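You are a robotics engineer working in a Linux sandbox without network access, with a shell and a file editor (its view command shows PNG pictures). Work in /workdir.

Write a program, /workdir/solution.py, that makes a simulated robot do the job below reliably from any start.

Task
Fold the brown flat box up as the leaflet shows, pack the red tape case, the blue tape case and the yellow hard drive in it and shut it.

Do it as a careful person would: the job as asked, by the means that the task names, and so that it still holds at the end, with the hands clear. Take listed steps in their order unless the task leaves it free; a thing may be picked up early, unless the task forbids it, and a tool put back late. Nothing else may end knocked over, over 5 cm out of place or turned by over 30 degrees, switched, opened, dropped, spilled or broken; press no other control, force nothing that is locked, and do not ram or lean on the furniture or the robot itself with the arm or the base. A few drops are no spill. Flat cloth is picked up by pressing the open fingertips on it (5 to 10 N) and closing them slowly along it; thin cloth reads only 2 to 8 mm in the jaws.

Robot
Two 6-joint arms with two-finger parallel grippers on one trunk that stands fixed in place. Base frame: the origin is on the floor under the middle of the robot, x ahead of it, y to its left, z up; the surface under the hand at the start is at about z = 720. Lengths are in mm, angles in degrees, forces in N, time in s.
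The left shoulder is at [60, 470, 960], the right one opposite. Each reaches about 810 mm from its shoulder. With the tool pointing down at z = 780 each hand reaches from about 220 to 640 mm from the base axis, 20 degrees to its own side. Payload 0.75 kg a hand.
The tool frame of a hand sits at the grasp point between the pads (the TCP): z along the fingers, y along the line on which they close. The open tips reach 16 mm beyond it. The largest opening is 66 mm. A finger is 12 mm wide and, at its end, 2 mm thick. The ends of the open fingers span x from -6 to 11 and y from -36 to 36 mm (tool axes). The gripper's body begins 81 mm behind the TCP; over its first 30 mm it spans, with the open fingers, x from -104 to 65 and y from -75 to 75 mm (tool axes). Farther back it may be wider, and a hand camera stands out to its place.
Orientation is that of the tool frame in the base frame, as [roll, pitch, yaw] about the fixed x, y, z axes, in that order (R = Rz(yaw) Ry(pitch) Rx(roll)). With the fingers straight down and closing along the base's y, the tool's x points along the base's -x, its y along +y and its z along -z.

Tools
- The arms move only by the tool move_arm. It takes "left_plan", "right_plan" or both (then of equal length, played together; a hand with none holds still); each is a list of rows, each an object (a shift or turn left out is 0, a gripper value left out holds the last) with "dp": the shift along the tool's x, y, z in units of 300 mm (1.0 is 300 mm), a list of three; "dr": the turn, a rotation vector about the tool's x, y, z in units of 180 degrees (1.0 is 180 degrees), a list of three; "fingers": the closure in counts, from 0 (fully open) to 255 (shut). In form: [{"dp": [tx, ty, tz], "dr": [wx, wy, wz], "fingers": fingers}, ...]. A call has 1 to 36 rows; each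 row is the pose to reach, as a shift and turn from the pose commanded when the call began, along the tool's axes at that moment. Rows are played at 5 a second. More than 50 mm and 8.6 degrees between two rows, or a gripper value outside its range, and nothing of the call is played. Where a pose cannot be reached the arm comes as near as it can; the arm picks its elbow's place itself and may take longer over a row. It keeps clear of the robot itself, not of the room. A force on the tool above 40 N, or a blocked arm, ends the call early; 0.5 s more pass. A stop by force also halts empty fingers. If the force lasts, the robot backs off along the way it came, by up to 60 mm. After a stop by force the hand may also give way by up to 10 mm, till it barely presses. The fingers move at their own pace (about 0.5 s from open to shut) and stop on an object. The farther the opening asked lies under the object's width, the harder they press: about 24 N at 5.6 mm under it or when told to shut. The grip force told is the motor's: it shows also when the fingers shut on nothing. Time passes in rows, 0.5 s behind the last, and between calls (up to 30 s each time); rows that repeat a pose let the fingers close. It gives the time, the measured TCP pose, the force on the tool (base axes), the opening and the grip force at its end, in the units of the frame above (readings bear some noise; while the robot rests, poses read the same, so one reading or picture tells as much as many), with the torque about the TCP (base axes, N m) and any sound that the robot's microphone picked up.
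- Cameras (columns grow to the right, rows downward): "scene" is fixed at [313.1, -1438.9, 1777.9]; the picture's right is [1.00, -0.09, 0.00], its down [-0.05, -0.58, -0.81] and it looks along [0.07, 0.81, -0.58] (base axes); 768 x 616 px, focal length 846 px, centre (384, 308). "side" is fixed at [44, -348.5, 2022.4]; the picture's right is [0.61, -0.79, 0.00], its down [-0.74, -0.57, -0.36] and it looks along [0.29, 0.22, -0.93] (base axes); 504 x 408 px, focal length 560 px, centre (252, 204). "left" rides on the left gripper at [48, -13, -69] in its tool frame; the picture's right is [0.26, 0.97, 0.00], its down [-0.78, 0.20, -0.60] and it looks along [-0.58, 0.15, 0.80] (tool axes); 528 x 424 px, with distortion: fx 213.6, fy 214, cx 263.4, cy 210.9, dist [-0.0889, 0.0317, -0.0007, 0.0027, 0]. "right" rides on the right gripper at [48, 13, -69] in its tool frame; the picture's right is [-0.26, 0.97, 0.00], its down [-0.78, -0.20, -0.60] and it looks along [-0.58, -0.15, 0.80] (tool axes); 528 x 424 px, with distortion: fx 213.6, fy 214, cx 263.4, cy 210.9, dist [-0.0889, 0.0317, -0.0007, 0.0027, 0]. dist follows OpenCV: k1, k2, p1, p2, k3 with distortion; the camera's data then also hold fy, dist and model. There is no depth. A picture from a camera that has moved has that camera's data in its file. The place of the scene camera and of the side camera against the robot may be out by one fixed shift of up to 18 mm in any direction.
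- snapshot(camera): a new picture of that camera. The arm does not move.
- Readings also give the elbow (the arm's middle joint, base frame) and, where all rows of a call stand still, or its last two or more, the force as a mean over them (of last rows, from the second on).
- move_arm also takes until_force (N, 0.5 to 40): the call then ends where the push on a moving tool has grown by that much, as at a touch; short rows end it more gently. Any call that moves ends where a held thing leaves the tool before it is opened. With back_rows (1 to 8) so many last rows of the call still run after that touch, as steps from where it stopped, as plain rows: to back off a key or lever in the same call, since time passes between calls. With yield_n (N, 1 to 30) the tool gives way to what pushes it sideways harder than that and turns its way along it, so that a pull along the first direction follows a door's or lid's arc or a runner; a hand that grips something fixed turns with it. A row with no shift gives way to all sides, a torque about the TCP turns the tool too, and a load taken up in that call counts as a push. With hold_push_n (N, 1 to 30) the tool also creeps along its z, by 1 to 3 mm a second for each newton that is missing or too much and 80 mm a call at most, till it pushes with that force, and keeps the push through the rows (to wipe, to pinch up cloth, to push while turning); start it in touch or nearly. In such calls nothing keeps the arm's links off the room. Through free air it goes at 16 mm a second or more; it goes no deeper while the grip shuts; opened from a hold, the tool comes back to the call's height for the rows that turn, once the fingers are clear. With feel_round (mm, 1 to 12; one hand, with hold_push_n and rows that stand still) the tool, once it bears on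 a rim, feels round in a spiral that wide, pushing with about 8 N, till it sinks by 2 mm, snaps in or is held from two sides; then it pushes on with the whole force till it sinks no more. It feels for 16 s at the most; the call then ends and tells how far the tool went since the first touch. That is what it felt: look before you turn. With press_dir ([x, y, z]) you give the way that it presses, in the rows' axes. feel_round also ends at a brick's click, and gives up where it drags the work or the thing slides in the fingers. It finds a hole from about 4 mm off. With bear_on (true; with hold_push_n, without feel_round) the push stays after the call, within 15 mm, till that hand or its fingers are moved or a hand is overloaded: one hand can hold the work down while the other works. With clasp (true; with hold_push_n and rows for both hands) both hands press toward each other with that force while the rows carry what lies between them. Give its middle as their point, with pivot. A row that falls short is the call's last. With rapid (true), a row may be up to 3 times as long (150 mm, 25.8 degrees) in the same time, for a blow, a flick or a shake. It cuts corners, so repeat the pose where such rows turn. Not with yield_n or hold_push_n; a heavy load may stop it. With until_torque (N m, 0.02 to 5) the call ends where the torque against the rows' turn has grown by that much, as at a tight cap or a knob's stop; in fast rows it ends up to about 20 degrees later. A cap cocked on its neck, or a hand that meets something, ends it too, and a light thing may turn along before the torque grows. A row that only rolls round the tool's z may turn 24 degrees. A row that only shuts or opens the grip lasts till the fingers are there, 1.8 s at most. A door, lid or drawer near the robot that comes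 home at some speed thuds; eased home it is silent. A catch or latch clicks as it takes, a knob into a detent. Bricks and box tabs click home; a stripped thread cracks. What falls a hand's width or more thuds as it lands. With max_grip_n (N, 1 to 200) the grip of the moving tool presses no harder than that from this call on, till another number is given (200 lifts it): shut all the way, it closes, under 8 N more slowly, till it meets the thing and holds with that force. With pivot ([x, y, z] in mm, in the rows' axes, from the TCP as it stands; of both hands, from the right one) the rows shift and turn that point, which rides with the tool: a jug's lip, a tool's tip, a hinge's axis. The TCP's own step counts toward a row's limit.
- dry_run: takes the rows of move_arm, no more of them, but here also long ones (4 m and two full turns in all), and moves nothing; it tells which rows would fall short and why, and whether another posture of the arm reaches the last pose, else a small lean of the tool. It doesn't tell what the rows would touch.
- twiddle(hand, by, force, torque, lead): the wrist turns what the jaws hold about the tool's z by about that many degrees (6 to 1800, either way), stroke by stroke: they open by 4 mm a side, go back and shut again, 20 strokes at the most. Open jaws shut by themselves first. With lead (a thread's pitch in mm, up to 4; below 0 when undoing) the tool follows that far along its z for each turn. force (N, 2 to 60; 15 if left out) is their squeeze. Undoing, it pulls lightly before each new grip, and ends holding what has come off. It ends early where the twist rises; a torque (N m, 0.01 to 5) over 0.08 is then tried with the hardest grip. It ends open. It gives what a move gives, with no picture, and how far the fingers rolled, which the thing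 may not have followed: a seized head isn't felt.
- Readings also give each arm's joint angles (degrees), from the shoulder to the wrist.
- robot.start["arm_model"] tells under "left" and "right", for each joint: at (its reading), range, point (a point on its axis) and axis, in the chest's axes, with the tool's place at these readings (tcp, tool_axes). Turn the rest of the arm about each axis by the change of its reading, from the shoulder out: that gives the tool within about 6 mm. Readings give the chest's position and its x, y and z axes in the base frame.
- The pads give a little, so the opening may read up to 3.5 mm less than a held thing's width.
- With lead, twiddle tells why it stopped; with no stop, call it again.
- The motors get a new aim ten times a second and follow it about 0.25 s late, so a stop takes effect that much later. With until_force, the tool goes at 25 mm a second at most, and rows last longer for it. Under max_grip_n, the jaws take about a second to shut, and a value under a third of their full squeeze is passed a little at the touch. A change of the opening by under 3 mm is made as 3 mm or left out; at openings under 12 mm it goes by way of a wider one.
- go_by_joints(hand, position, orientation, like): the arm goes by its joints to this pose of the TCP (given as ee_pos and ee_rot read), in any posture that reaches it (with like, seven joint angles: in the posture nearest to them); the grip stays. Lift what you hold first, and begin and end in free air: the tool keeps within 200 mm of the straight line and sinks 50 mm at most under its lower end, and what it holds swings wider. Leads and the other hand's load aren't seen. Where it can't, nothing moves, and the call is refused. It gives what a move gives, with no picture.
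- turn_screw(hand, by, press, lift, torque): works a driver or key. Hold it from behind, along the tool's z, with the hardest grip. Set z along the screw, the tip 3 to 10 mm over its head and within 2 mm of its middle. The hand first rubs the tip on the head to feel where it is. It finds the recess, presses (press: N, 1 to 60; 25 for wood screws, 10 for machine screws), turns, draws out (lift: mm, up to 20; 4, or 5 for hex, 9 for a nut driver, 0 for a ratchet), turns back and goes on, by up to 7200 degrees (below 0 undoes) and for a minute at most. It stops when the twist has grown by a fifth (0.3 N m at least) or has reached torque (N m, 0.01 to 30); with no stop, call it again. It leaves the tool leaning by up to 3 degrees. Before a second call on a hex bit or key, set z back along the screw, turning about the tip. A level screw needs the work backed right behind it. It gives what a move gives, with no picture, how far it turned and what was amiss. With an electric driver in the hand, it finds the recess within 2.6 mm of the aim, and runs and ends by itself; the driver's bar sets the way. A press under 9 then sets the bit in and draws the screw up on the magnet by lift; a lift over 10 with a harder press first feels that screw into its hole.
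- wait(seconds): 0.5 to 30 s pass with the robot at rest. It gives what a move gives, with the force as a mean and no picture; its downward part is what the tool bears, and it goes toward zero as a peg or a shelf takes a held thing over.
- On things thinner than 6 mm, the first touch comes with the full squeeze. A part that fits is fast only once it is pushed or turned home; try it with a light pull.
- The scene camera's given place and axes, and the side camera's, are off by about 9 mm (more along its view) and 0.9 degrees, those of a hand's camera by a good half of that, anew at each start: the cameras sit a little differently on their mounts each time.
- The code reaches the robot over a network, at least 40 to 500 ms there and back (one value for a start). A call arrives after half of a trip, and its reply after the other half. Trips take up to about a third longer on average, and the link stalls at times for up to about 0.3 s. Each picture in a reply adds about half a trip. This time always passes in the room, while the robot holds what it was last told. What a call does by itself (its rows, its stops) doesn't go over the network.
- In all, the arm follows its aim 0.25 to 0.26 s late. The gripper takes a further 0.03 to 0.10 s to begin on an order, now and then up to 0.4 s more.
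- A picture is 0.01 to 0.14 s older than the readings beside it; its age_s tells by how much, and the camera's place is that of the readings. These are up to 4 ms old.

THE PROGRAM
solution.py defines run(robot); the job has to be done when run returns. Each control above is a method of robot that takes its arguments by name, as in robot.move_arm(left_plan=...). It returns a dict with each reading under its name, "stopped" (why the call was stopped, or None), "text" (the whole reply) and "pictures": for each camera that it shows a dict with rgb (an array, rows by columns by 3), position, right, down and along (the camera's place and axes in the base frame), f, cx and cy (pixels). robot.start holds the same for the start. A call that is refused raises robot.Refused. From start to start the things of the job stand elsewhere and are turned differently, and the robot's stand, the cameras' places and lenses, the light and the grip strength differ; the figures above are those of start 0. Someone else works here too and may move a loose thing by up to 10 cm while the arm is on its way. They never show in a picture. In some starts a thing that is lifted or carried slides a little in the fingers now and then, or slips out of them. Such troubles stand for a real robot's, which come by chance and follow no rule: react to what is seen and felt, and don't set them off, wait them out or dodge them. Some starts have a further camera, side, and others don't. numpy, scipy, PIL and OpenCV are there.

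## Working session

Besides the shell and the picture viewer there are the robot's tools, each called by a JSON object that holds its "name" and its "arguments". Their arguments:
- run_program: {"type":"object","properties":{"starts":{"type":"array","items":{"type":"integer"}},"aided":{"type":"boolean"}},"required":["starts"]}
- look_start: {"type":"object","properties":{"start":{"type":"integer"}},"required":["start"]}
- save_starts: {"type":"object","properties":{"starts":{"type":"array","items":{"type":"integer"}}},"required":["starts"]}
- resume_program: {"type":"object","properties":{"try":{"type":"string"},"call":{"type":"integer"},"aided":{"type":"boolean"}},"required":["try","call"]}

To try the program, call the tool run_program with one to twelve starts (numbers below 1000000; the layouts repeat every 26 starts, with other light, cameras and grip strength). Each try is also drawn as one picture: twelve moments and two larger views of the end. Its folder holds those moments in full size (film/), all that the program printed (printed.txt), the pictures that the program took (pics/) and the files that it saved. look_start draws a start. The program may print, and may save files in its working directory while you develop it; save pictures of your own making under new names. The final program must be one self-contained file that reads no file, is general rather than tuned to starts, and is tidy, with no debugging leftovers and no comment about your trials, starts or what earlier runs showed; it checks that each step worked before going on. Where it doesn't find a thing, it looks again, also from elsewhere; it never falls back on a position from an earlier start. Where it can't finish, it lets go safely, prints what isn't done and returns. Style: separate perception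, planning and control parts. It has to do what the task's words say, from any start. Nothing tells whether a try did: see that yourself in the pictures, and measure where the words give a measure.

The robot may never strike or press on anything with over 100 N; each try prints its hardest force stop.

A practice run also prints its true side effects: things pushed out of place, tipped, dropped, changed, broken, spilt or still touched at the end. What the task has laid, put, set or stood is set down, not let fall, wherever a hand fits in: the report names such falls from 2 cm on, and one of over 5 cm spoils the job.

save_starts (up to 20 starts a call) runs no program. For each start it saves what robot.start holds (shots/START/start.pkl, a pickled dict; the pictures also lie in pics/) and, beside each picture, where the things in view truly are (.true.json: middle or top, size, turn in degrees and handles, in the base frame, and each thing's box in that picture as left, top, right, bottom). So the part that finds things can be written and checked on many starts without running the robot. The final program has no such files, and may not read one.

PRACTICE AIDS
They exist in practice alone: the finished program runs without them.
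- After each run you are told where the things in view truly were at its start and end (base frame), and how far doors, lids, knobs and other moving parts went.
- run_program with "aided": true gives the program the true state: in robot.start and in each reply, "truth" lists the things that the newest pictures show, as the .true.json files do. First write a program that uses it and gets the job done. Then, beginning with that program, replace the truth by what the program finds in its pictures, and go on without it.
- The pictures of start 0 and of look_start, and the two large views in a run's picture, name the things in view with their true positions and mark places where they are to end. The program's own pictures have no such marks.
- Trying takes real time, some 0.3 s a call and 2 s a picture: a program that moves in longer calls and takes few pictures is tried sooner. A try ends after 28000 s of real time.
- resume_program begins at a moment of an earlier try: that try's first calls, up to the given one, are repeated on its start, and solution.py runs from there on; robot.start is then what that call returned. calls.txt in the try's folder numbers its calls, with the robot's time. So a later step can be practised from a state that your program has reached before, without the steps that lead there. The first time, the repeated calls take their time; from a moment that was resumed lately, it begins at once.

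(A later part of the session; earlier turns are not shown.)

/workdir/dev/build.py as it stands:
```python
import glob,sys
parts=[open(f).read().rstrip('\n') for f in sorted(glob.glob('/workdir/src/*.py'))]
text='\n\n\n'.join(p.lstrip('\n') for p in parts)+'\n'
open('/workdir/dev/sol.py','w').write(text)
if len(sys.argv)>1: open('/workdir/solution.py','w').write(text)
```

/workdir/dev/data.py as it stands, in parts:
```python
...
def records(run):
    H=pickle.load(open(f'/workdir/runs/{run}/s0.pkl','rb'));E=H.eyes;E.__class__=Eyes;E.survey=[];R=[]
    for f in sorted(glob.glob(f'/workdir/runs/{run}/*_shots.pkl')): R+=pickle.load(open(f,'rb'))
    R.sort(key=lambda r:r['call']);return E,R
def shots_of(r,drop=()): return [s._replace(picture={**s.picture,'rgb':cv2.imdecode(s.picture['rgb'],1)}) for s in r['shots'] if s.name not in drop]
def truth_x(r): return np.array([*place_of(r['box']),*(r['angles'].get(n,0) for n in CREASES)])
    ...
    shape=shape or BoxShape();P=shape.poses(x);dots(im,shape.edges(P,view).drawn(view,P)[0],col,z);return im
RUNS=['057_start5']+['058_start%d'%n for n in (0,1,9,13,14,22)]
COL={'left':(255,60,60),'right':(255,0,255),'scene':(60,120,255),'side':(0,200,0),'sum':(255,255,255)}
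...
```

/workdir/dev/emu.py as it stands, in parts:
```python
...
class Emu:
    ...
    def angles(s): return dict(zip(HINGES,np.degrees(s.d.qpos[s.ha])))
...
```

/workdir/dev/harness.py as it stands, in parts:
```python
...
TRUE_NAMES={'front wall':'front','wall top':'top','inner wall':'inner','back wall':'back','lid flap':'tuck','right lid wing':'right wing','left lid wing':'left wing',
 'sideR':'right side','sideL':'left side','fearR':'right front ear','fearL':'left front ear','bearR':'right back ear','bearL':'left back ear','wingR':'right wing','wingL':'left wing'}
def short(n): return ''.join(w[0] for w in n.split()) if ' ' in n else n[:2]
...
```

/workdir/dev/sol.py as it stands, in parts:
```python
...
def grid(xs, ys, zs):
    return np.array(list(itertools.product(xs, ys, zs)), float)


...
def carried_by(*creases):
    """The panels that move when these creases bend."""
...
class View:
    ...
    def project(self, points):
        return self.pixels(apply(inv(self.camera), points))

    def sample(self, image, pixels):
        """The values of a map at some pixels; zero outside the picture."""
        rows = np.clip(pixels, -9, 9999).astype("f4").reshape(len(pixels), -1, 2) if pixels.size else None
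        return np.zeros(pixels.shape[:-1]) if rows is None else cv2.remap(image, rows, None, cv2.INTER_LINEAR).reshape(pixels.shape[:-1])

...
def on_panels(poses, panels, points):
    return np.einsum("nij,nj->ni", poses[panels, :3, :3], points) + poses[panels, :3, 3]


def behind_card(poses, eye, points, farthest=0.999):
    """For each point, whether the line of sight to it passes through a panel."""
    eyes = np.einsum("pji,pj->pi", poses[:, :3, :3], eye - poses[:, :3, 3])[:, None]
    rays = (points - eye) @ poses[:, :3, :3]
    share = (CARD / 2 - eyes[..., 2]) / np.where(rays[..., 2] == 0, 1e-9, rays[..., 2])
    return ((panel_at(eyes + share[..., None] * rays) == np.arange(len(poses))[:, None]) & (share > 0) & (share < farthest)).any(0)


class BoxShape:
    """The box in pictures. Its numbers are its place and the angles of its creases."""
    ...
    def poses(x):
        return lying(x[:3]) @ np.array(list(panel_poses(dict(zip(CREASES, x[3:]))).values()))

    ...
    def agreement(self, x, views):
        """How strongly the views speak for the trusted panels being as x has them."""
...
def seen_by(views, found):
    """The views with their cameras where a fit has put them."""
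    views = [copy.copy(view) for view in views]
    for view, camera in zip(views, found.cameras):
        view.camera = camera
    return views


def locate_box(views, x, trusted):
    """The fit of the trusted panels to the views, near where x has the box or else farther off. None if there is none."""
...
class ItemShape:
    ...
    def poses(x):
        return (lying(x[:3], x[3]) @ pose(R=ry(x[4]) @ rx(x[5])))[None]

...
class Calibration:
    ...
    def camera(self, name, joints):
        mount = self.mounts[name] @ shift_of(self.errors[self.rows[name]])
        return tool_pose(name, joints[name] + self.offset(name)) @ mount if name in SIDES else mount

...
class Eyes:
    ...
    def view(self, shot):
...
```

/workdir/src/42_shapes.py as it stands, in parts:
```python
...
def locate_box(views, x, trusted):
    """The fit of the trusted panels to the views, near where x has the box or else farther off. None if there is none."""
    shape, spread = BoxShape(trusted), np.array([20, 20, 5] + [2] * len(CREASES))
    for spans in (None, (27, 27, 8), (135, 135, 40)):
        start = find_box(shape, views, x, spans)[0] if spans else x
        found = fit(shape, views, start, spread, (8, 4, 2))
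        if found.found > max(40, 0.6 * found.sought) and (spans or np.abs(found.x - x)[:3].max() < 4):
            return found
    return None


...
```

```bash
cd /workdir; cat src/55_choice.py
```

```text
# ======================================================================================================
# Planning: choosing among motions, finding a place for the box, routes through the air
# ======================================================================================================

COMFORT = 15.0      # more room than this is no better
AMPLE = 12.0        # and for more than this the box is not moved any farther
PARK = {side: pose([300, -400 * MIRROR[side], 1000], DOWN) for side in SIDES}


def joint_ways(side, poses):
    """The joint angles along each of some rows of tool poses. The wrist keeps its posture along a row."""
    ways = solve_joints(side, poses)
    ways = np.where(np.abs(ways[:, :1, 3:4]) > 100, flipped(ways), ways)
    return ways[:, :1] + np.cumsum(wrap(np.diff(ways, axis=1, prepend=ways[:, :1])), 1)


def joint_room(ways):
    """For each way, the margin to the joints' ends, to a stretched elbow and to a straight wrist."""
    ends = np.minimum(ways - JOINT_RANGE[:, 0], JOINT_RANGE[:, 1] - ways).min((1, 2))
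    swing = np.abs(np.diff(ways[..., 3], axis=1)).max(1, initial=0)
    rooms = np.min([2 * (ends - 4.5), ways[..., 2].min(1) - 30, np.abs(ways[..., 4]).min(1) - 11, 95 - swing], 0)
    return np.nan_to_num(rooms, nan=-50.0)


def air_room(shape, scene, item=None):
    """The margin of an arm to the robot's stand and to the things beside the box, but for an item that it takes."""
    points, fingers = np.vstack(shape), len(shape.fingers)
    radii = LINK_RADIUS * (np.arange(len(points)) >= fingers + len(shape.palm))
    rooms = [(block.distance(points) - radii)[fingers if item and name == "clutter" else 0:].min() - 6
             for name, block in scene.obstacles().items() if name != item]
    return min([(STAND.distance(points) - radii).min() - 15, *rooms])


class Choice(NamedTuple):
    """A plan with the box in a certain place."""
    plan: Plan
    room: float         # the least margin to any limit
    joints: np.ndarray
    shape: ArmShape

    @property
    def score(self):
        return min(self.room, COMFORT) - self.plan.cost


class Options:
    """Plans to choose from. What does not depend on the box's place is worked out once."""

    def __init__(self, plans, scene):
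        self.plans, self.panels = list(plans), replace(scene, box=np.eye(4)).panel_blocks
        longest = max(len(plan.keys) for plan in self.plans)
        self.poses = np.array([[key.pose for key in (plan.keys + plan.keys[-1:] * longest)[:longest]] for plan in self.plans])
        self.sides, self.costs = (np.array(column) for column in zip(*((plan.side, plan.cost) for plan in self.plans)))
        self.skin = functools.cache(self.skin)

    def skin(self, index):
        """The fingers and the palm along a plan, in the box's frame, and their margin to the table and the panels."""
        plan = self.plans[index]
        fingers, palm = hand_skin(plan.side, self.poses[index, :len(plan.keys)], [key.gap for key in plan.keys])
        gaps = [block.distance(np.vstack([fingers, palm])).min() for block in self.panels(plan.avoid)]
        return fingers, palm, min(4 * (palm[:, 2].min() - 3.5), 3 * (min(gaps, default=99) - 6))

    def ranked(self, scene, needed=0.0, item=None):
        """The choices that leave at least the needed room, the best first."""
        ways = np.zeros((*self.poses.shape[:2], 6))
        for side in set(self.sides):
            ways[self.sides == side] = joint_ways(side, scene.box @ self.poses[self.sides == side])
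        rooms = joint_room(ways)
        queue = sorted((self.costs[index] - min(rooms[index], COMFORT), index, None) for index in np.flatnonzero(rooms >= needed))
        while queue:
            _, index, choice = heapq.heappop(queue)
            if choice:
                yield choice
            elif self.skin(index)[2] >= needed:
                (fingers, palm, room), plan = self.skin(index), self.plans[index]
                way = ways[index, :len(plan.keys)]
                shape = ArmShape(apply(scene.box, fingers), apply(scene.box, palm), link_points(plan.side, way))
                choice = Choice(plan, min(room, rooms[index], air_room(shape, scene, item)), way, shape)
                if choice.room >= needed:
                    heapq.heappush(queue, (-choice.score, index, choice))


class Step(NamedTuple):
    """The plans for the working hand and, if one is needed, for the hand that holds the box meanwhile.

    For taking an item, 'work' is a function that makes the plans from the scene.
    """
    work: object
    hold: list = ()
    item: str = None

    def plans(self, scene):
        return self.work(scene) if callable(self.work) else self.work


class Pick(NamedTuple):
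    work: Choice
    hold: Choice        # None in a step for one hand
    room: float


class Chooser:
    """Picks the plans for a step, wherever the box may be put."""

    def __init__(self, step, scene):
        self.step, self.works, self.hand_gaps = step, Options(step.plans(scene), scene), {}
        self.holds = {side: Options(plans, scene) for side in SIDES if (plans := [plan for plan in step.hold if plan.side == side])}

    def pick(self, scene, needed=0.0):
        """The best work and hold that leave at least the needed room; None if there are none."""
        works = Options(self.step.plans(scene), scene) if callable(self.step.work) else self.works
        holds, best, best_score = {side: options.ranked(scene, needed) for side, options in self.holds.items()}, None, -np.inf
        for work in itertools.islice(works.ranked(scene, needed, self.step.item), 10):
            other = OTHER[work.plan.side]
            if not holds:
                return Pick(work, None, work.room)
            if work.score <= best_score:
                break
            holds[other], these = itertools.tee(holds.get(other, ()))
            for hold in these:
                if hold.score - work.plan.cost <= best_score:
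                    break
                cost, room = work.plan.cost + hold.plan.cost, min(work.room, hold.room, COMFORT, self.hand_gap(work, hold) - 22)
                if room >= max(needed, best_score + cost):
                    room = min(room, work.shape.links_distance(hold.shape) - 18)
                if room >= needed and room - cost > best_score:
                    best, best_score = Pick(work, hold, room), room - cost
        return best

    def hand_gap(self, work, hold):
        pair = id(work.plan), id(hold.plan)
        if pair not in self.hand_gaps:
            self.hand_gaps[pair] = least_distance(work.shape.hand, hold.shape.hand)
        return self.hand_gaps[pair]


def box_room(scene, places):
    """The margins of the box, were it at these places, to the table's edge and to the things round it."""
    poses = panel_poses(scene.angles)
    rim = np.vstack([apply(poses[name], np.column_stack([points, np.zeros(len(points))]))
                     for name, panel in PANELS.items()
                     for points in [np.linspace(panel.outline, np.roll(panel.outline, -1, 0), 5)[1:].reshape(-1, 2)]])
    points = np.array([apply(lying(place), np.vstack([[0, 200, 0], rim])) for place in places])
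    supported = np.minimum(points[:, 0, 0] - TABLE_EDGE, places[:, 0] - TABLE_EDGE - 85)
    return np.min([supported] + [block.distance(points).min(1) for block in (STAND, *scene.obstacles().values())], 0)


def ways_for_box(scene, turning):
    """The ways along which the box can be slid, each a list of places, with its cost; the cheapest comes first."""
    here, pitch = place_of(scene.box), np.array([15.0, 15.0, 8.0])
    cells = grid(range(-16, 15), range(-12, 24), range(-9, 10) if turning else [0])
    places = here + cells * pitch
    wanted = (places[:, 0] < 530) & (places[:, 0] > 270) & (np.abs(wrap(places[:, 2] - 180)) < 48)
    room = box_room(scene, np.vstack([here, places[wanted]]))
    free = set(map(tuple, cells[wanted][room[1:] > min(room[0] - 2, 11)]))
    steps = [(step, np.linalg.norm(step * pitch * [1, 1, 2]) / 30) for step in grid(*[(-1, 0, 1)] * 3)]
    queue = [(0.0, [(0.0, 0.0, 0.0)])]
    free.discard(queue[0][1][0])
    while queue:
        cost, way = heapq.heappop(queue)
        if cost:
            yield [here + np.multiply(cell, pitch) for cell in way[1:]], cost
        for step, length in steps:
            if (cell := tuple(way[-1] + step)) in free:
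                free.remove(cell)
                heapq.heappush(queue, (cost + length, way + [cell]))


def route(side, start, goal, gap, scene, other, item=None):
    """Joint angles to pass on the way from start to goal, keeping clear of all things; the last is the goal."""
    panels = scene.panel_blocks(PANELS)

    def room_at(way):
        shape = ArmShape.at(side, way, gap)
        return min(air_room(shape, scene, item), shape.distance_to_arm(other) - 15, shape.hand[:, 2].min() - TABLE - 12,
                   min(block.distance(shape.hand).min() for block in panels) - 8)

    def room_along(way):
        legs = [np.linspace(a, b, int(np.abs((b - a) / [3, 3, 3, 8, 8, 12]).max()) + 3)[1:-1]
                for a, b in zip([start] + way, way)]
        return room_at([*np.vstack(legs), *way[:-1]])

    def lifted(q, height):
        over = joints_for(side, raised(tool_pose(side, q), height), q)
        return q - [0, height / 8, 0, 0, 0, 0] if over is None or joint_room(over[None, None]) < -5 else over

    ways = [[goal]]
    for height in (60, 140):
        ways += [[lifted(start, height), goal], [lifted(goal, height), goal],
                 [lifted(start, height), lifted(goal, height), goal]]
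    ways.append([lifted(start, 100), joints_for(side, PARK[side]), lifted(goal, 100), goal])
    enough, rated = min(room_at([start, goal]), 10.0) - 3, []
    for way in ways:
        rated.append((room_along(way), way))
        if rated[-1][0] >= enough:
            return way
    room, way = max(rated, key=lambda pair: pair[0])
    if room < min(enough, -5):
        raise Mishap(f"no free way for the {side} hand")
    return way


def better_place(scene, steps, handles, turning):
    """The way to a place with more room for these steps, and the choice of a hand that can slide the box there."""
    choosers, held = [Chooser(step, scene) for step in steps], [choice.plan for choice in Options(handles, scene).ranked(scene)]

    def room_at(place, needed):
        there, least = replace(scene, box=lying(place)), AMPLE
        for chooser in choosers:
            if not (pick := chooser.pick(there, needed)):
                return None
            least = min(least, pick.room)
        return least

    def handle_for(way):
        moves = [inv(scene.box) @ lying(place) for place in way[::-3][::-1]]
        def carried(plan):
            keys = plan.keys + [plan.keys[-1].moved(move) for move in moves] + [plan.keys[0].moved(moves[-1])]
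            return plan._replace(keys=keys, avoid=())
        return next(Options(map(carried, held[:40]), scene).ranked(scene), None)

    here = room_at(place_of(scene.box), 0.0)
    best, (best_score, farthest) = None, (-np.inf, np.inf) if here is None else (here + 2, 4.0)
    for way, cost in ways_for_box(scene, turning) if held else ():
        if AMPLE - cost <= best_score or cost > farthest:
            break
        room = room_at(way[-1], max(best_score + cost, 0.5))
        if room is not None and (handle := handle_for(way)):
            best, best_score, farthest = (way, handle), room - cost, min(farthest, cost + 2.5)
    return best


def middle_of(scene, names):
    """The middle of some panels, in the box's frame."""
    return apply(inv(scene.box), np.mean([block.pose[:3, 3] for block in scene.panel_blocks(names or ["floor"])], 0))


def view_plans(scene, target, creases, shunned):
    """Looks at a point of the box. The cheap ones show how some creases are bent, and keep away from some points."""
    poses = panel_poses(scene.angles)
    for plan in look_plans(target):
        sight, cost = np.linspace(plan.style, target, 12)[:-2], plan.cost
        for name in creases:
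            across = np.cross(plan.style - target, poses[name][:3, :3] @ [*PANELS[name].axis, 0])
            cost += 5 * max(0.9 - abs(unit(across) @ poses[name][:3, 2]), 0) / len(creases)
        if len(shunned):
            cost += max(60 - cdist(sight, apply(inv(scene.box), shunned)).min(), 0) / 5
        yield plan._replace(cost=cost)


def survey_choices(scene, side, count):
    """Looks at the flat blank in postures that differ as much as they can, so that each joint's offset shows."""
    for ys, distances, tilts in (((-30, 90), (280, 220), (0, 20, 38)), ((-100, -30), (330, 280, 220), (20, 38, 52))):
        plans = [plan for y in ys for plan in look_plans([0, y, 0], distances, tilts) if plan.side == side]
        choices = [choice for choice in Options(plans, scene).ranked(scene, 18) if abs(choice.joints[0, 3]) < 85]
        if len(choices) > 3 * count:
            break
    postures = np.array([choice.joints[0] * [2, 2, 2, 1.5, 1.5, 1] for choice in choices]).reshape(-1, 6)
    taken = [0][:len(choices)]
    while len(taken) < min(count, len(choices)):
        taken.append(cdist(postures, postures[taken]).min(1).argmax())
    return sorted((choices[index] for index in taken), key=lambda choice: choice.joints[0, 5])
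```

```bash
cd /workdir/dev; export OMP_NUM_THREADS=1 OPENBLAS_NUM_THREADS=1; sed -i 's/found.found > max(40, 0.6 \* found.sought)/found.found > max(40, 0.44 * found.sought)/' ../src/42_shapes.py; python3 build.py; time python3 t9.py; cat pv.py | head -40; cat t10.py
```

```text
check 242 ok 241 cpu 0.1 pose p50/p95 [0.3 0.4 0.1] [1.  1.5 0.3]
study 197 ok 182 cpu 0.6 pose p50/p95 [0.4 0.3 0.1] [1.2 1.3 0.3]
fr -2.1+-1.2; to -6.2+-5.0; in -2.7+-3.0; ba 0.1+-24.7; li 0.0+-40.8; tu -2.9+-7.4; rs -2.7+-5.1; rfe 1.0+-0.8; rbe -2.7+-1.7; rw -2.5+-1.5; ls -0.9+-3.2; lfe 0.4+-5.2; lbe -0.4+-1.5; lw -0.4+-2.0; 
5 268 s ok leriscsi [-0.8  0.   0.1] (890, 1152) lead 36 *to=8-7
5 287 s ok leriscsi [-0.8 -0.  -0. ] (873, 1136) lead 37 *to=13-7
5 301 s ok riscsi [-1.  -0.2  0. ] (893, 1139) lead 30 *to=24-7
5 314 s ok riscsi [-0.7 -0.3  0.1] (815, 1126) lead 36 *to=35-8
5 327 s ok riscsi [-0.8 -0.3  0.1] (818, 1126) lead 32 *to=46-8
5 343 s ok riscsi [-0.6 -0.6 -0.1] (893, 1124) lead 45 *to=69-8
5 401 s ok lescsi [-2.6 -1.   0.4] (382, 531) lead 18 *fr=89-3 *to=80+9 *in=99-6 rfe=90-7
5 509 s ok riscsi [-1.3 -0.7  0.3] (810, 1263) lead 18 to=80+7 *tu=18-13 rfe=90+11 lfe=90+7
5 610 s ok leriscsi [-1.8  0.6 -0.4] (283, 739) lead 11 *ba=32+12 *li=0+126 rfe=90+8 rw=93-11 lfe=90+7 lbe=87-8 lw=90+15
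5 706 s ok riscsi [-1.2 -1.8 -0.2] (647, 1193) lead 99 tu=52-14 rfe=90+8 lw=90+20
5 720 c NO leriscsi [-1.1 -1.8 -0.1] None lead 0 
5 754 s ok leriscsi [ 0.1 -1.5 -0.1] (461, 703) lead 14 fr=89+12 to=82-7 in=97+26 *li=67-0 *tu=52-3 lbe=90-8
5 772 s ok leriscsi [-0.5 -0.1  0.2] (901, 1257) lead 16 *ba=87-1 *li=95-2 *tu=82-14 rw=91-14 lw=90-16
0 315 s ok lescsi [-0.  -0.1 -0. ] (681, 937) lead 55 *to=17-7
0 329 s ok riscsi [-0.5 -0.5  0.1] (696, 889) lead 30 *to=30-8
0 342 s ok riscsi [-0.4 -0.8 -0.1] (709, 988) lead 34 *to=41-8
0 360 s ok riscsi [-0.4 -1.   0. ] (801, 981) lead 45 *to=71-12
0 419 s NO lescsi [ 0.2 -1.9 -0.1] (345, 549) lead 2 *fr=49+46 *to=72+6 *in=37+64 rfe=86-14 lfe=87+9
0 436 s NO lescsi [-0.2 -0.3 -0.1] (465, 606) lead 0 *fr=34-6 *to=72+19 *in=36+26
0 531 s NO riscsi [ 0.6 -0.  -0.1] (839, 1122) lead 1 rfe=90+12 *rw=18-19
0 750 s ok riscsi [-1.5 -0.2  0.1] (942, 1374) lead 99 to=81+11 in=98-9 tu=56-12 rfe=90+7 lfe=90+7
0 774 s ok leriscsi [-0.1 -2.6  0.3] (442, 663) lead 11 to=81+11 in=98-7 li=-0-9 tu=56+29 rfe=90+8 *lbe=95+2
0 789 s ok riscsi [-2.4  0.   0.6] (172, 522) lead 5 *ba=27+16 *li=-0+120 rbe=88-7 rw=97-14 lfe=90+7 lbe=95-8 lw=89+10
0 931 s ok leriscsi [ 0.5 -1.8  0.1] (518, 754) lead 14 fr=89+10 to=82+19 *li=66-0 *tu=55-1 rfe=90+10 rbe=93-8
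0 950 s ok leriscsi [ 0.5 -4.9  0.1] (881, 1303) lead 13 *ba=88+6 *li=95-8 *tu=84-19 rfe=90+10 rw=96-15 lw=89-13
1 54 s ok leriscsi [0.3 0.3 0. ] (565, 672) lead 10 *rs=18-18 rfe=0+7
1 208 s ok lescsi [-0.1  0.2  0.1] (460, 600) lead 4 *lfe=-14+13
1 220 s ok lescsi [0.1 0.1 0. ] (455, 597) lead 5 *lfe=-10+6
1 240 s NO lescsi [0.1 0.4 0.1] (432, 571) lead 1 *lfe=-14-3
1 277 s NO lescsi [0.  0.3 0. ] (459, 586) lead 2 *lfe=-14-3
9 197 s NO leriscsi [-0.1 -0.7  0.1] (363, 411) lead 0 *rbe=71-1
9 248 s NO lescsi [-0.4 -0.3  0. ] (329, 371) lead 3 *rfe=53+1
9 352 s ok riscsi [-0.9 -1.1 -0.1] (786, 1062) lead 53 *to=47-6
9 370 s ok riscsi [-1.2 -0.8  0.1] (834, 1061) lead 42 *to=72-7
9 406 s ok lescsi [-0.7 -0.2 -0.1] (427, 469) lead 17 *fr=28-4 *to=64+6
9 429 s ok lescsi [-0.4 -0.5  0. ] (404, 458) lead 18 *fr=89-1 *to=81+4 *in=98-4 rfe=90-16 lfe=90+7
9 496 s ok riscsi [-0.4 -0.2 -0. ] (624, 723) lead 32 to=81+7 rfe=90+12 lfe=90+11 *lw=19-1
9 513 s ok riscsi [-0.5  0.5  0.3] (608, 759) lead 26 to=81+8 in=98-7 rfe=90+12 lfe=90+11 *lw=89-1
9 558 s ok riscsi [ 0.4 -0.  -0.2] (725, 864) lead 44 *tu=52-6 rfe=90+10 lfe=90+10
9 639 s ok riscsi [ 0.1 -0.1 -0. ] (588, 738) lead 10 tu=52-7 rfe=90+8 lfe=90+12 *lbe=92-4
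9 661 s ok riscsi [-0.6 -0.5 -0.3] (538, 741) lead 71 *ba=32+0 *li=0-1 tu=52-19 rfe=90+8 lfe=90+12
9 782 s ok leriscsi [ 0.5 -0.9 -0. ] (348, 464) lead 9 *li=68-0 *tu=52+1 rfe=90+8 lfe=90+13
9 800 s ok leriscsi [ 0.3 -0.5 -0.2] (694, 776) lead 6 *ba=86+0 *li=83-0 *tu=90-3 rfe=90+10 rbe=89+19 rw=91-13 lfe=90+8
9 814 s ok lescsi [ 0.  -0.   0.1] (590, 718) lead 5 fr=89-11 in=90+9 *ba=86-1 *li=83+0 *tu=90-2 rfe=90+8 rbe=89+19 rw=91-31
9 829 s NO lescsi [-0.3  0.1  0. ] (544, 616) lead 2 *ba=86-0 *li=83+0 *tu=90-2 rfe=90+11
9 859 s NO lescsi [ 0.2  0.  -0.1] (554, 625) lead 2 *ba=86-0 *li=83+0 *tu=90-2 rfe=90+10 rbe=89+8 rw=91-12 lfe=90+8
13 186 s NO riscsi [-0.5 -0.6  0. ] (400, 483) lead 2 *lbe=-10+2
13 198 s NO riscsi [-0.3 -0.8  0.1] (389, 483) lead 2 *lbe=-9-1
13 209 s NO riscsi [-0.7 -0.8  0.1] (397, 487) lead 3 *lbe=-10-3
13 221 s NO riscsi [-0.6 -0.8  0.1] (404, 488) lead 1 rs=92+8 *lbe=-10-3
14 52 s ok riscsi [ 0.6 -0.2 -0.1] (414, 502) lead 11 *rs=18-19 rbe=0+8
14 135 s ok riscsi [ 0.9 -0.4  0. ] (582, 668) lead 36 *ls=85+6
22 84 s ok riscsi [0.1 0.  0.1] (605, 705) lead 99 rs=42-20 rfe=0+9
22 333 s ok riscsi [ 0.1 -0.5 -0.1] (719, 1075) lead 33 *to=34-8
22 349 s ok riscsi [ 0.  -0.5  0. ] (739, 1081) lead 44 *to=45-9
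22 367 s ok riscsi [-0.1 -0.9 -0.2] (790, 1060) lead 49 *to=70-9
22 526 s ok riscsi [ 1.2  0.4 -0.2] (680, 1115) lead 4 in=95-8 *tu=20-19 rfe=90+10 lfe=90+9
22 616 s ok riscsi [0.7 3.1 0.6] (141, 357) lead 7 in=95+10 *ba=33+93 *li=0-1 rfe=90+10 rw=91+22 lfe=90+10
22 735 s NO leriscsi [-0.  -2.1  0.1] (391, 697) lead 2 to=94-10 in=85+10 *li=64+16 *tu=51+0 rw=91-13
22 753 s ok leriscsi [-1.4  0.4  0. ] (490, 662) lead 12 fr=89+14 to=94+11 *ba=86-2 *li=83+2 *tu=90-15 rfe=90-7
22 769 s ok leriscsi [-1.2  0.5  0.2] (461, 633) lead 5 to=94+11 *ba=86-1 *li=83+1 *tu=90-16 rw=91-8
22 785 s ok leriscsi [-1.8 -0.3  0.2] (502, 789) lead 12 fr=89+14 to=94+13 *ba=86+1 *li=83+6 *tu=90-16 rw=91-20
22 801 s ok leriscsi [-1.3 -0.2  0.1] (490, 660) lead 15 to=94-11 *ba=86-0 *li=83+0 *tu=90-15 rfe=90-7 rw=91-8
22 817 s NO leriscsi [-1.4  0.2 -0. ] (476, 610) lead 1 to=94-16 *ba=86-1 *li=83+1 *tu=90-15 rs=90+14 rw=91+17 lfe=90-7
"""perception dev helpers"""
from harness import *
from layouts import layout
class FakeRobot:
    def __init__(s,start): s.start=start
def start_eyes(n):
    d=pickle.load(open(f'/workdir/shots/{n}/start.pkl','rb'));rig=Rig(FakeRobot(d));return Eyes(rig,Scene(),d)
def rgb_of(shot,view):
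    p=shot.picture;lens=lambda fx,fy:np.array([[fx,0,view.centre[0]],[0,fy,view.centre[1]],[0,0,1]])
    im=cv2.undistort(p['rgb'],lens(p['f'],p.get('fy',p['f'])),np.array(p.get('dist',np.zeros(5))),None,lens(view.focal,view.focal)).astype('f4')
    im[...,1]+=35*(1-view.known);return np.clip(im,0,255).astype('u1')
def dots(im,uv,col,z=1,r=1):
    for u in uv:
        if abs(u).max()<5000: cv2.circle(im,tuple(int(v) for v in ((u+.5)*z-.5)*16),r*16,col,-1,cv2.LINE_AA,4)
def block(im,view,b,col,z=1):
    c=b.corners
    for i,j in itertools.combinations(range(8),2):
        if bin(i^j).count('1')==1:
            P=np.linspace(c[i],c[j],30);P=P[apply(inv(view.camera),P)[:,2]>10];dots(im,view.project(P),col,z)
def sheet(tiles,cols,size=None,path='/workdir/viz/m.png'):
    size=size or tiles[0].shape[1::-1];t=[cv2.resize(x,size,interpolation=cv2.INTER_AREA) for x in tiles];t+=[t[0]*0]*(-len(t)%cols)
    cv2.imwrite(path,np.vstack([np.hstack(t[i:i+cols]) for i in range(0,len(t),cols)])[...,::-1])
def label(im,t): cv2.putText(im,str(t),(4,22),0,.7,(0,255,255),2);return im
"""overlay of truth on crops: t10.py run:call:cam:panel[:half] ..."""
from data import *
tiles=[];cache={}
for a in sys.argv[1:]:
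    run,call,cam,panel,*h=a.split(':');run=[r for r in sorted(glob.glob('/workdir/runs/*_start'+run.split('/')[-1])) if os.path.exists(r+'/s0.pkl') and ('/' not in run or r[14:17]==run.split('/')[0])][-1][14:]
    E,R=cache.setdefault(run,records(run));r=[r for r in R if r['call']==int(call)][0];shots=shots_of(r);views=[E.view(s) for s in shots];x=truth_x(r)
    f=fit(BoxShape(),views,x,np.r_[5,5,1,[.1]*len(CREASES)],(8,4,2));views=seen_by(views,f);x=f.x
    s,v=[(s,v) for s,v in zip(shots,views) if s.name.startswith(cam)][0];S=Scene(lying(x[:3]),dict(zip(CREASES,x[3:])))
    c=v.project(S.panel_blocks([n for n in PANELS if short(n)==panel])[0].pose[:3,3]);h=int(h[0]) if h else 90;z=540/(2*h)
    im=cv2.resize(rgb_of(s,v),None,fx=z,fy=z,interpolation=cv2.INTER_CUBIC);draw(s,v,x,im=im,z=z)
    im=cv2.getRectSubPix(im,(540,440),tuple(float(u) for u in c*z));tiles.append(label(im,a))
sheet(tiles,3)
real	1m32.917s
user	2m38.013s
sys	0m1.028s
```

```bash
cd /workdir/dev; export OMP_NUM_THREADS=1 OPENBLAS_NUM_THREADS=1; cat > /tmp/a1.py <<'E'
from data import *
for run,call in (('057_start5',610),('058_start0',789),('058_start22',616),('058_start9',661),('057_start5',772)):
    E,R=records(run);r=[r for r in R if r['call']==call][0];x=truth_x(r);P=BoxShape.poses(x)
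    for s in shots_of(r):
        v=E.view(s);lv=np.percentile(v.light[v.card>.8],70);out=[]
        px=v.project(grid(range(230,700,10),range(-500,350,10),[TABLE]));px=px[v.sample(v.bare,px)>.9];tab=np.percentile(v.sample(v.light,px),[10,50,80]) if len(px) else 0
        for n in ('lid','back','front','right side','tuck'):
            pts=on_panels(P,FACE_PANEL,FACE_POINTS)[FACE_PANEL==NAMES.index(n)];pts=pts[~behind_card(P,v.camera[:3,3],pts,.99)];px=v.project(pts);px=px[v.sample(v.known,px)>.9]
            if len(px)>15: out.append('%s L%.0f b%.2f'%(short(n),np.median(v.sample(v.light,px)),v.sample(v.bare,px).mean()))
        print(run[4:],call,v.name,'card %.0f'%lv,'table',np.round(tab),*out)
E
PYTHONPATH=. python3 /tmp/a1.py
```

```text
Traceback (most recent call last):
  File "/tmp/a1.py", line 1, in <module>
    from data import *
  File "/workdir/dev/data.py", line 1, in <module>
    from pv import *
  File "/workdir/dev/pv.py", line 2, in <module>
    from harness import *
  File "/workdir/dev/harness.py", line 3, in <module>
    import sol
  File "/workdir/dev/sol.py", line 14, in <module>
    import cv2
ModuleNotFoundError: No module named 'cv2'
```

```bash
cd /workdir/dev; export OMP_NUM_THREADS=1 OPENBLAS_NUM_THREADS=1; PYTHONPATH=.:$PYTHONPATH python3 /tmp/a1.py
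```

```text
start5 610 left card 201 table [142. 142. 142.] li L209 b0.00 rs L141 b0.01
start5 610 right card 152 table [ 86. 115. 125.] li L145 b0.00 ba L144 b0.00
start5 610 scene card 164 table [ 65. 112. 129.] li L152 b0.00 ba L153 b0.00 fr L85 b0.00 rs L14 b0.00 tu L46 b0.74
start5 610 side card 167 table [ 75.  99. 111.] ba L136 b0.00 rs L53 b0.01
start0 789 right card 154 table [ 81. 109. 115.] li L141 b0.00 ba L161 b0.00
start0 789 scene card 158 table [ 64. 102. 116.] li L163 b0.00 ba L167 b0.00 fr L78 b0.00 rs L57 b0.00 tu L30 b0.60
start0 789 side card 169 table [ 66.  93. 108.] li L155 b0.00 ba L165 b0.00
start22 616 right card 158 table [45. 56. 60.] li L155 b0.00 ba L130 b0.00
start22 616 scene card 187 table [ 57.  92. 108.] li L191 b0.00 ba L168 b0.00 tu L47 b0.88
start22 616 side card 139 table [54. 68. 81.] li L140 b0.00 ba L132 b0.00 rs L77 b0.00 tu L80 b0.00
start9 661 right card 173 table [47. 58. 68.] li L171 b0.00 ba L141 b0.00
start9 661 scene card 156 table [ 57.  90. 105.] li L185 b0.00 ba L178 b0.02 rs L98 b0.00 tu L45 b0.89
start9 661 side card 173 table [51. 83. 94.] li L175 b0.00 ba L138 b0.00 tu L46 b0.84
start5 772 left card 237 table [ 95. 151. 168.] li L244 b0.11 rs L111 b0.01 tu L71 b0.00
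start5 772 right card 189 table [ 70. 102. 115.] li L180 b0.00 ba L57 b0.05 rs L11 b0.00
start5 772 scene card 168 table [ 75. 112. 126.] li L179 b0.00 ba L64 b0.04 fr L59 b0.00 rs L11 b0.00
start5 772 side card 183 table [ 79. 106. 120.] li L180 b0.00 ba L128 b0.00 rs L39 b0.01
```

```bash
cd /workdir/dev; export OMP_NUM_THREADS=1 OPENBLAS_NUM_THREADS=1; cat > /tmp/a1.py <<'E'
from data import *
for run,call in (('057_start5',610),('058_start0',789),('058_start22',616)):
    E,R=records(run);r=[r for r in R if r['call']==call][0];x=truth_x(r);views=[E.view(s) for s in shots_of(r)]
    f=locate_box(views,x,[n for n in NAMES if n not in carried_by('back')]);views=seen_by(views,f);x[:3]=f.x[:3];sh=BoxShape(carried_by('back'))
    print(run,'expected',r['scene'].angles['back'],'true',r['angles']['back'],r['angles']['lid'])
    for v in views:
        out=[]
        for a in (12,20,24,28,30,32,34,36,40,48,90,124):
            y=x.copy();y[3+CREASES.index('back')]=a;P=sh.poses(y);ch=np.isin(FACE_PANEL,RIM_PANEL[sh.trusted]);b=.7*v.sample(v.bare,v.project(on_panels(P,FACE_PANEL[ch],FACE_POINTS[ch]))).sum()
            out.append('%d:%.0f-%.0f'%(a,sh.agreement(y,[v])+b,b))
        print(v.name,*out)
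E
PYTHONPATH=.:$PYTHONPATH python3 /tmp/a1.py
```

```text
057_start5 expected 41.6 true 32.1 0.0
left 12:-10-0 20:-3-0 24:0-0 28:1-0 30:1-0 32:1-0 34:1-0 36:1-0 40:1-0 48:1-0 90:2-0 124:-3-0
right 12:-0-0 20:-3-0 24:-0-0 28:8-0 30:33-0 32:42-0 34:10-1 36:1-2 40:-6-7 48:1-11 90:-3-0 124:-2-0
scene 12:-0-86 20:-14-87 24:5-90 28:-0-101 30:21-112 32:41-108 34:4-74 36:1-35 40:8-16 48:-10-52 90:7-21 124:9-18
side 12:2-0 20:2-0 24:2-0 28:7-0 30:7-0 32:7-0 34:7-0 36:7-0 40:7-0 48:7-0 90:-9-28 124:5-17
058_start0 expected 35.4 true 26.8 -0.1
right 12:-6-2 20:3-0 24:17-0 28:22-0 30:-3-1 32:-11-0 34:-15-1 36:-19-3 40:-16-4 48:-5-5 90:-8-0 124:-8-0
scene 12:-9-57 20:12-55 24:-6-78 28:4-75 30:-5-50 32:6-24 34:20-6 36:-9-7 40:1-8 48:1-7 90:8-5 124:7-5
side 12:15-0 20:16-0 24:15-0 28:20-0 30:19-0 32:18-0 34:15-0 36:10-0 40:7-0 48:3-0 90:-15-38 124:-3-27
058_start22 expected 41.6 true 32.7 0.1
right 12:-18-0 20:-11-0 24:-8-0 28:5-0 30:6-0 32:9-0 34:14-0 36:19-0 40:19-0 48:15-5 90:2-0 124:0-0
scene 12:-38-105 20:-21-67 24:-36-56 28:18-50 30:20-56 32:57-57 34:-9-23 36:-11-7 40:-33-13 48:-26-35 90:-11-40 124:3-0
side 12:9-49 20:11-42 24:11-32 28:27-16 30:27-10 32:15-9 34:25-8 36:12-8 40:1-6 48:3-3 90:-14-21 124:7-10
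```

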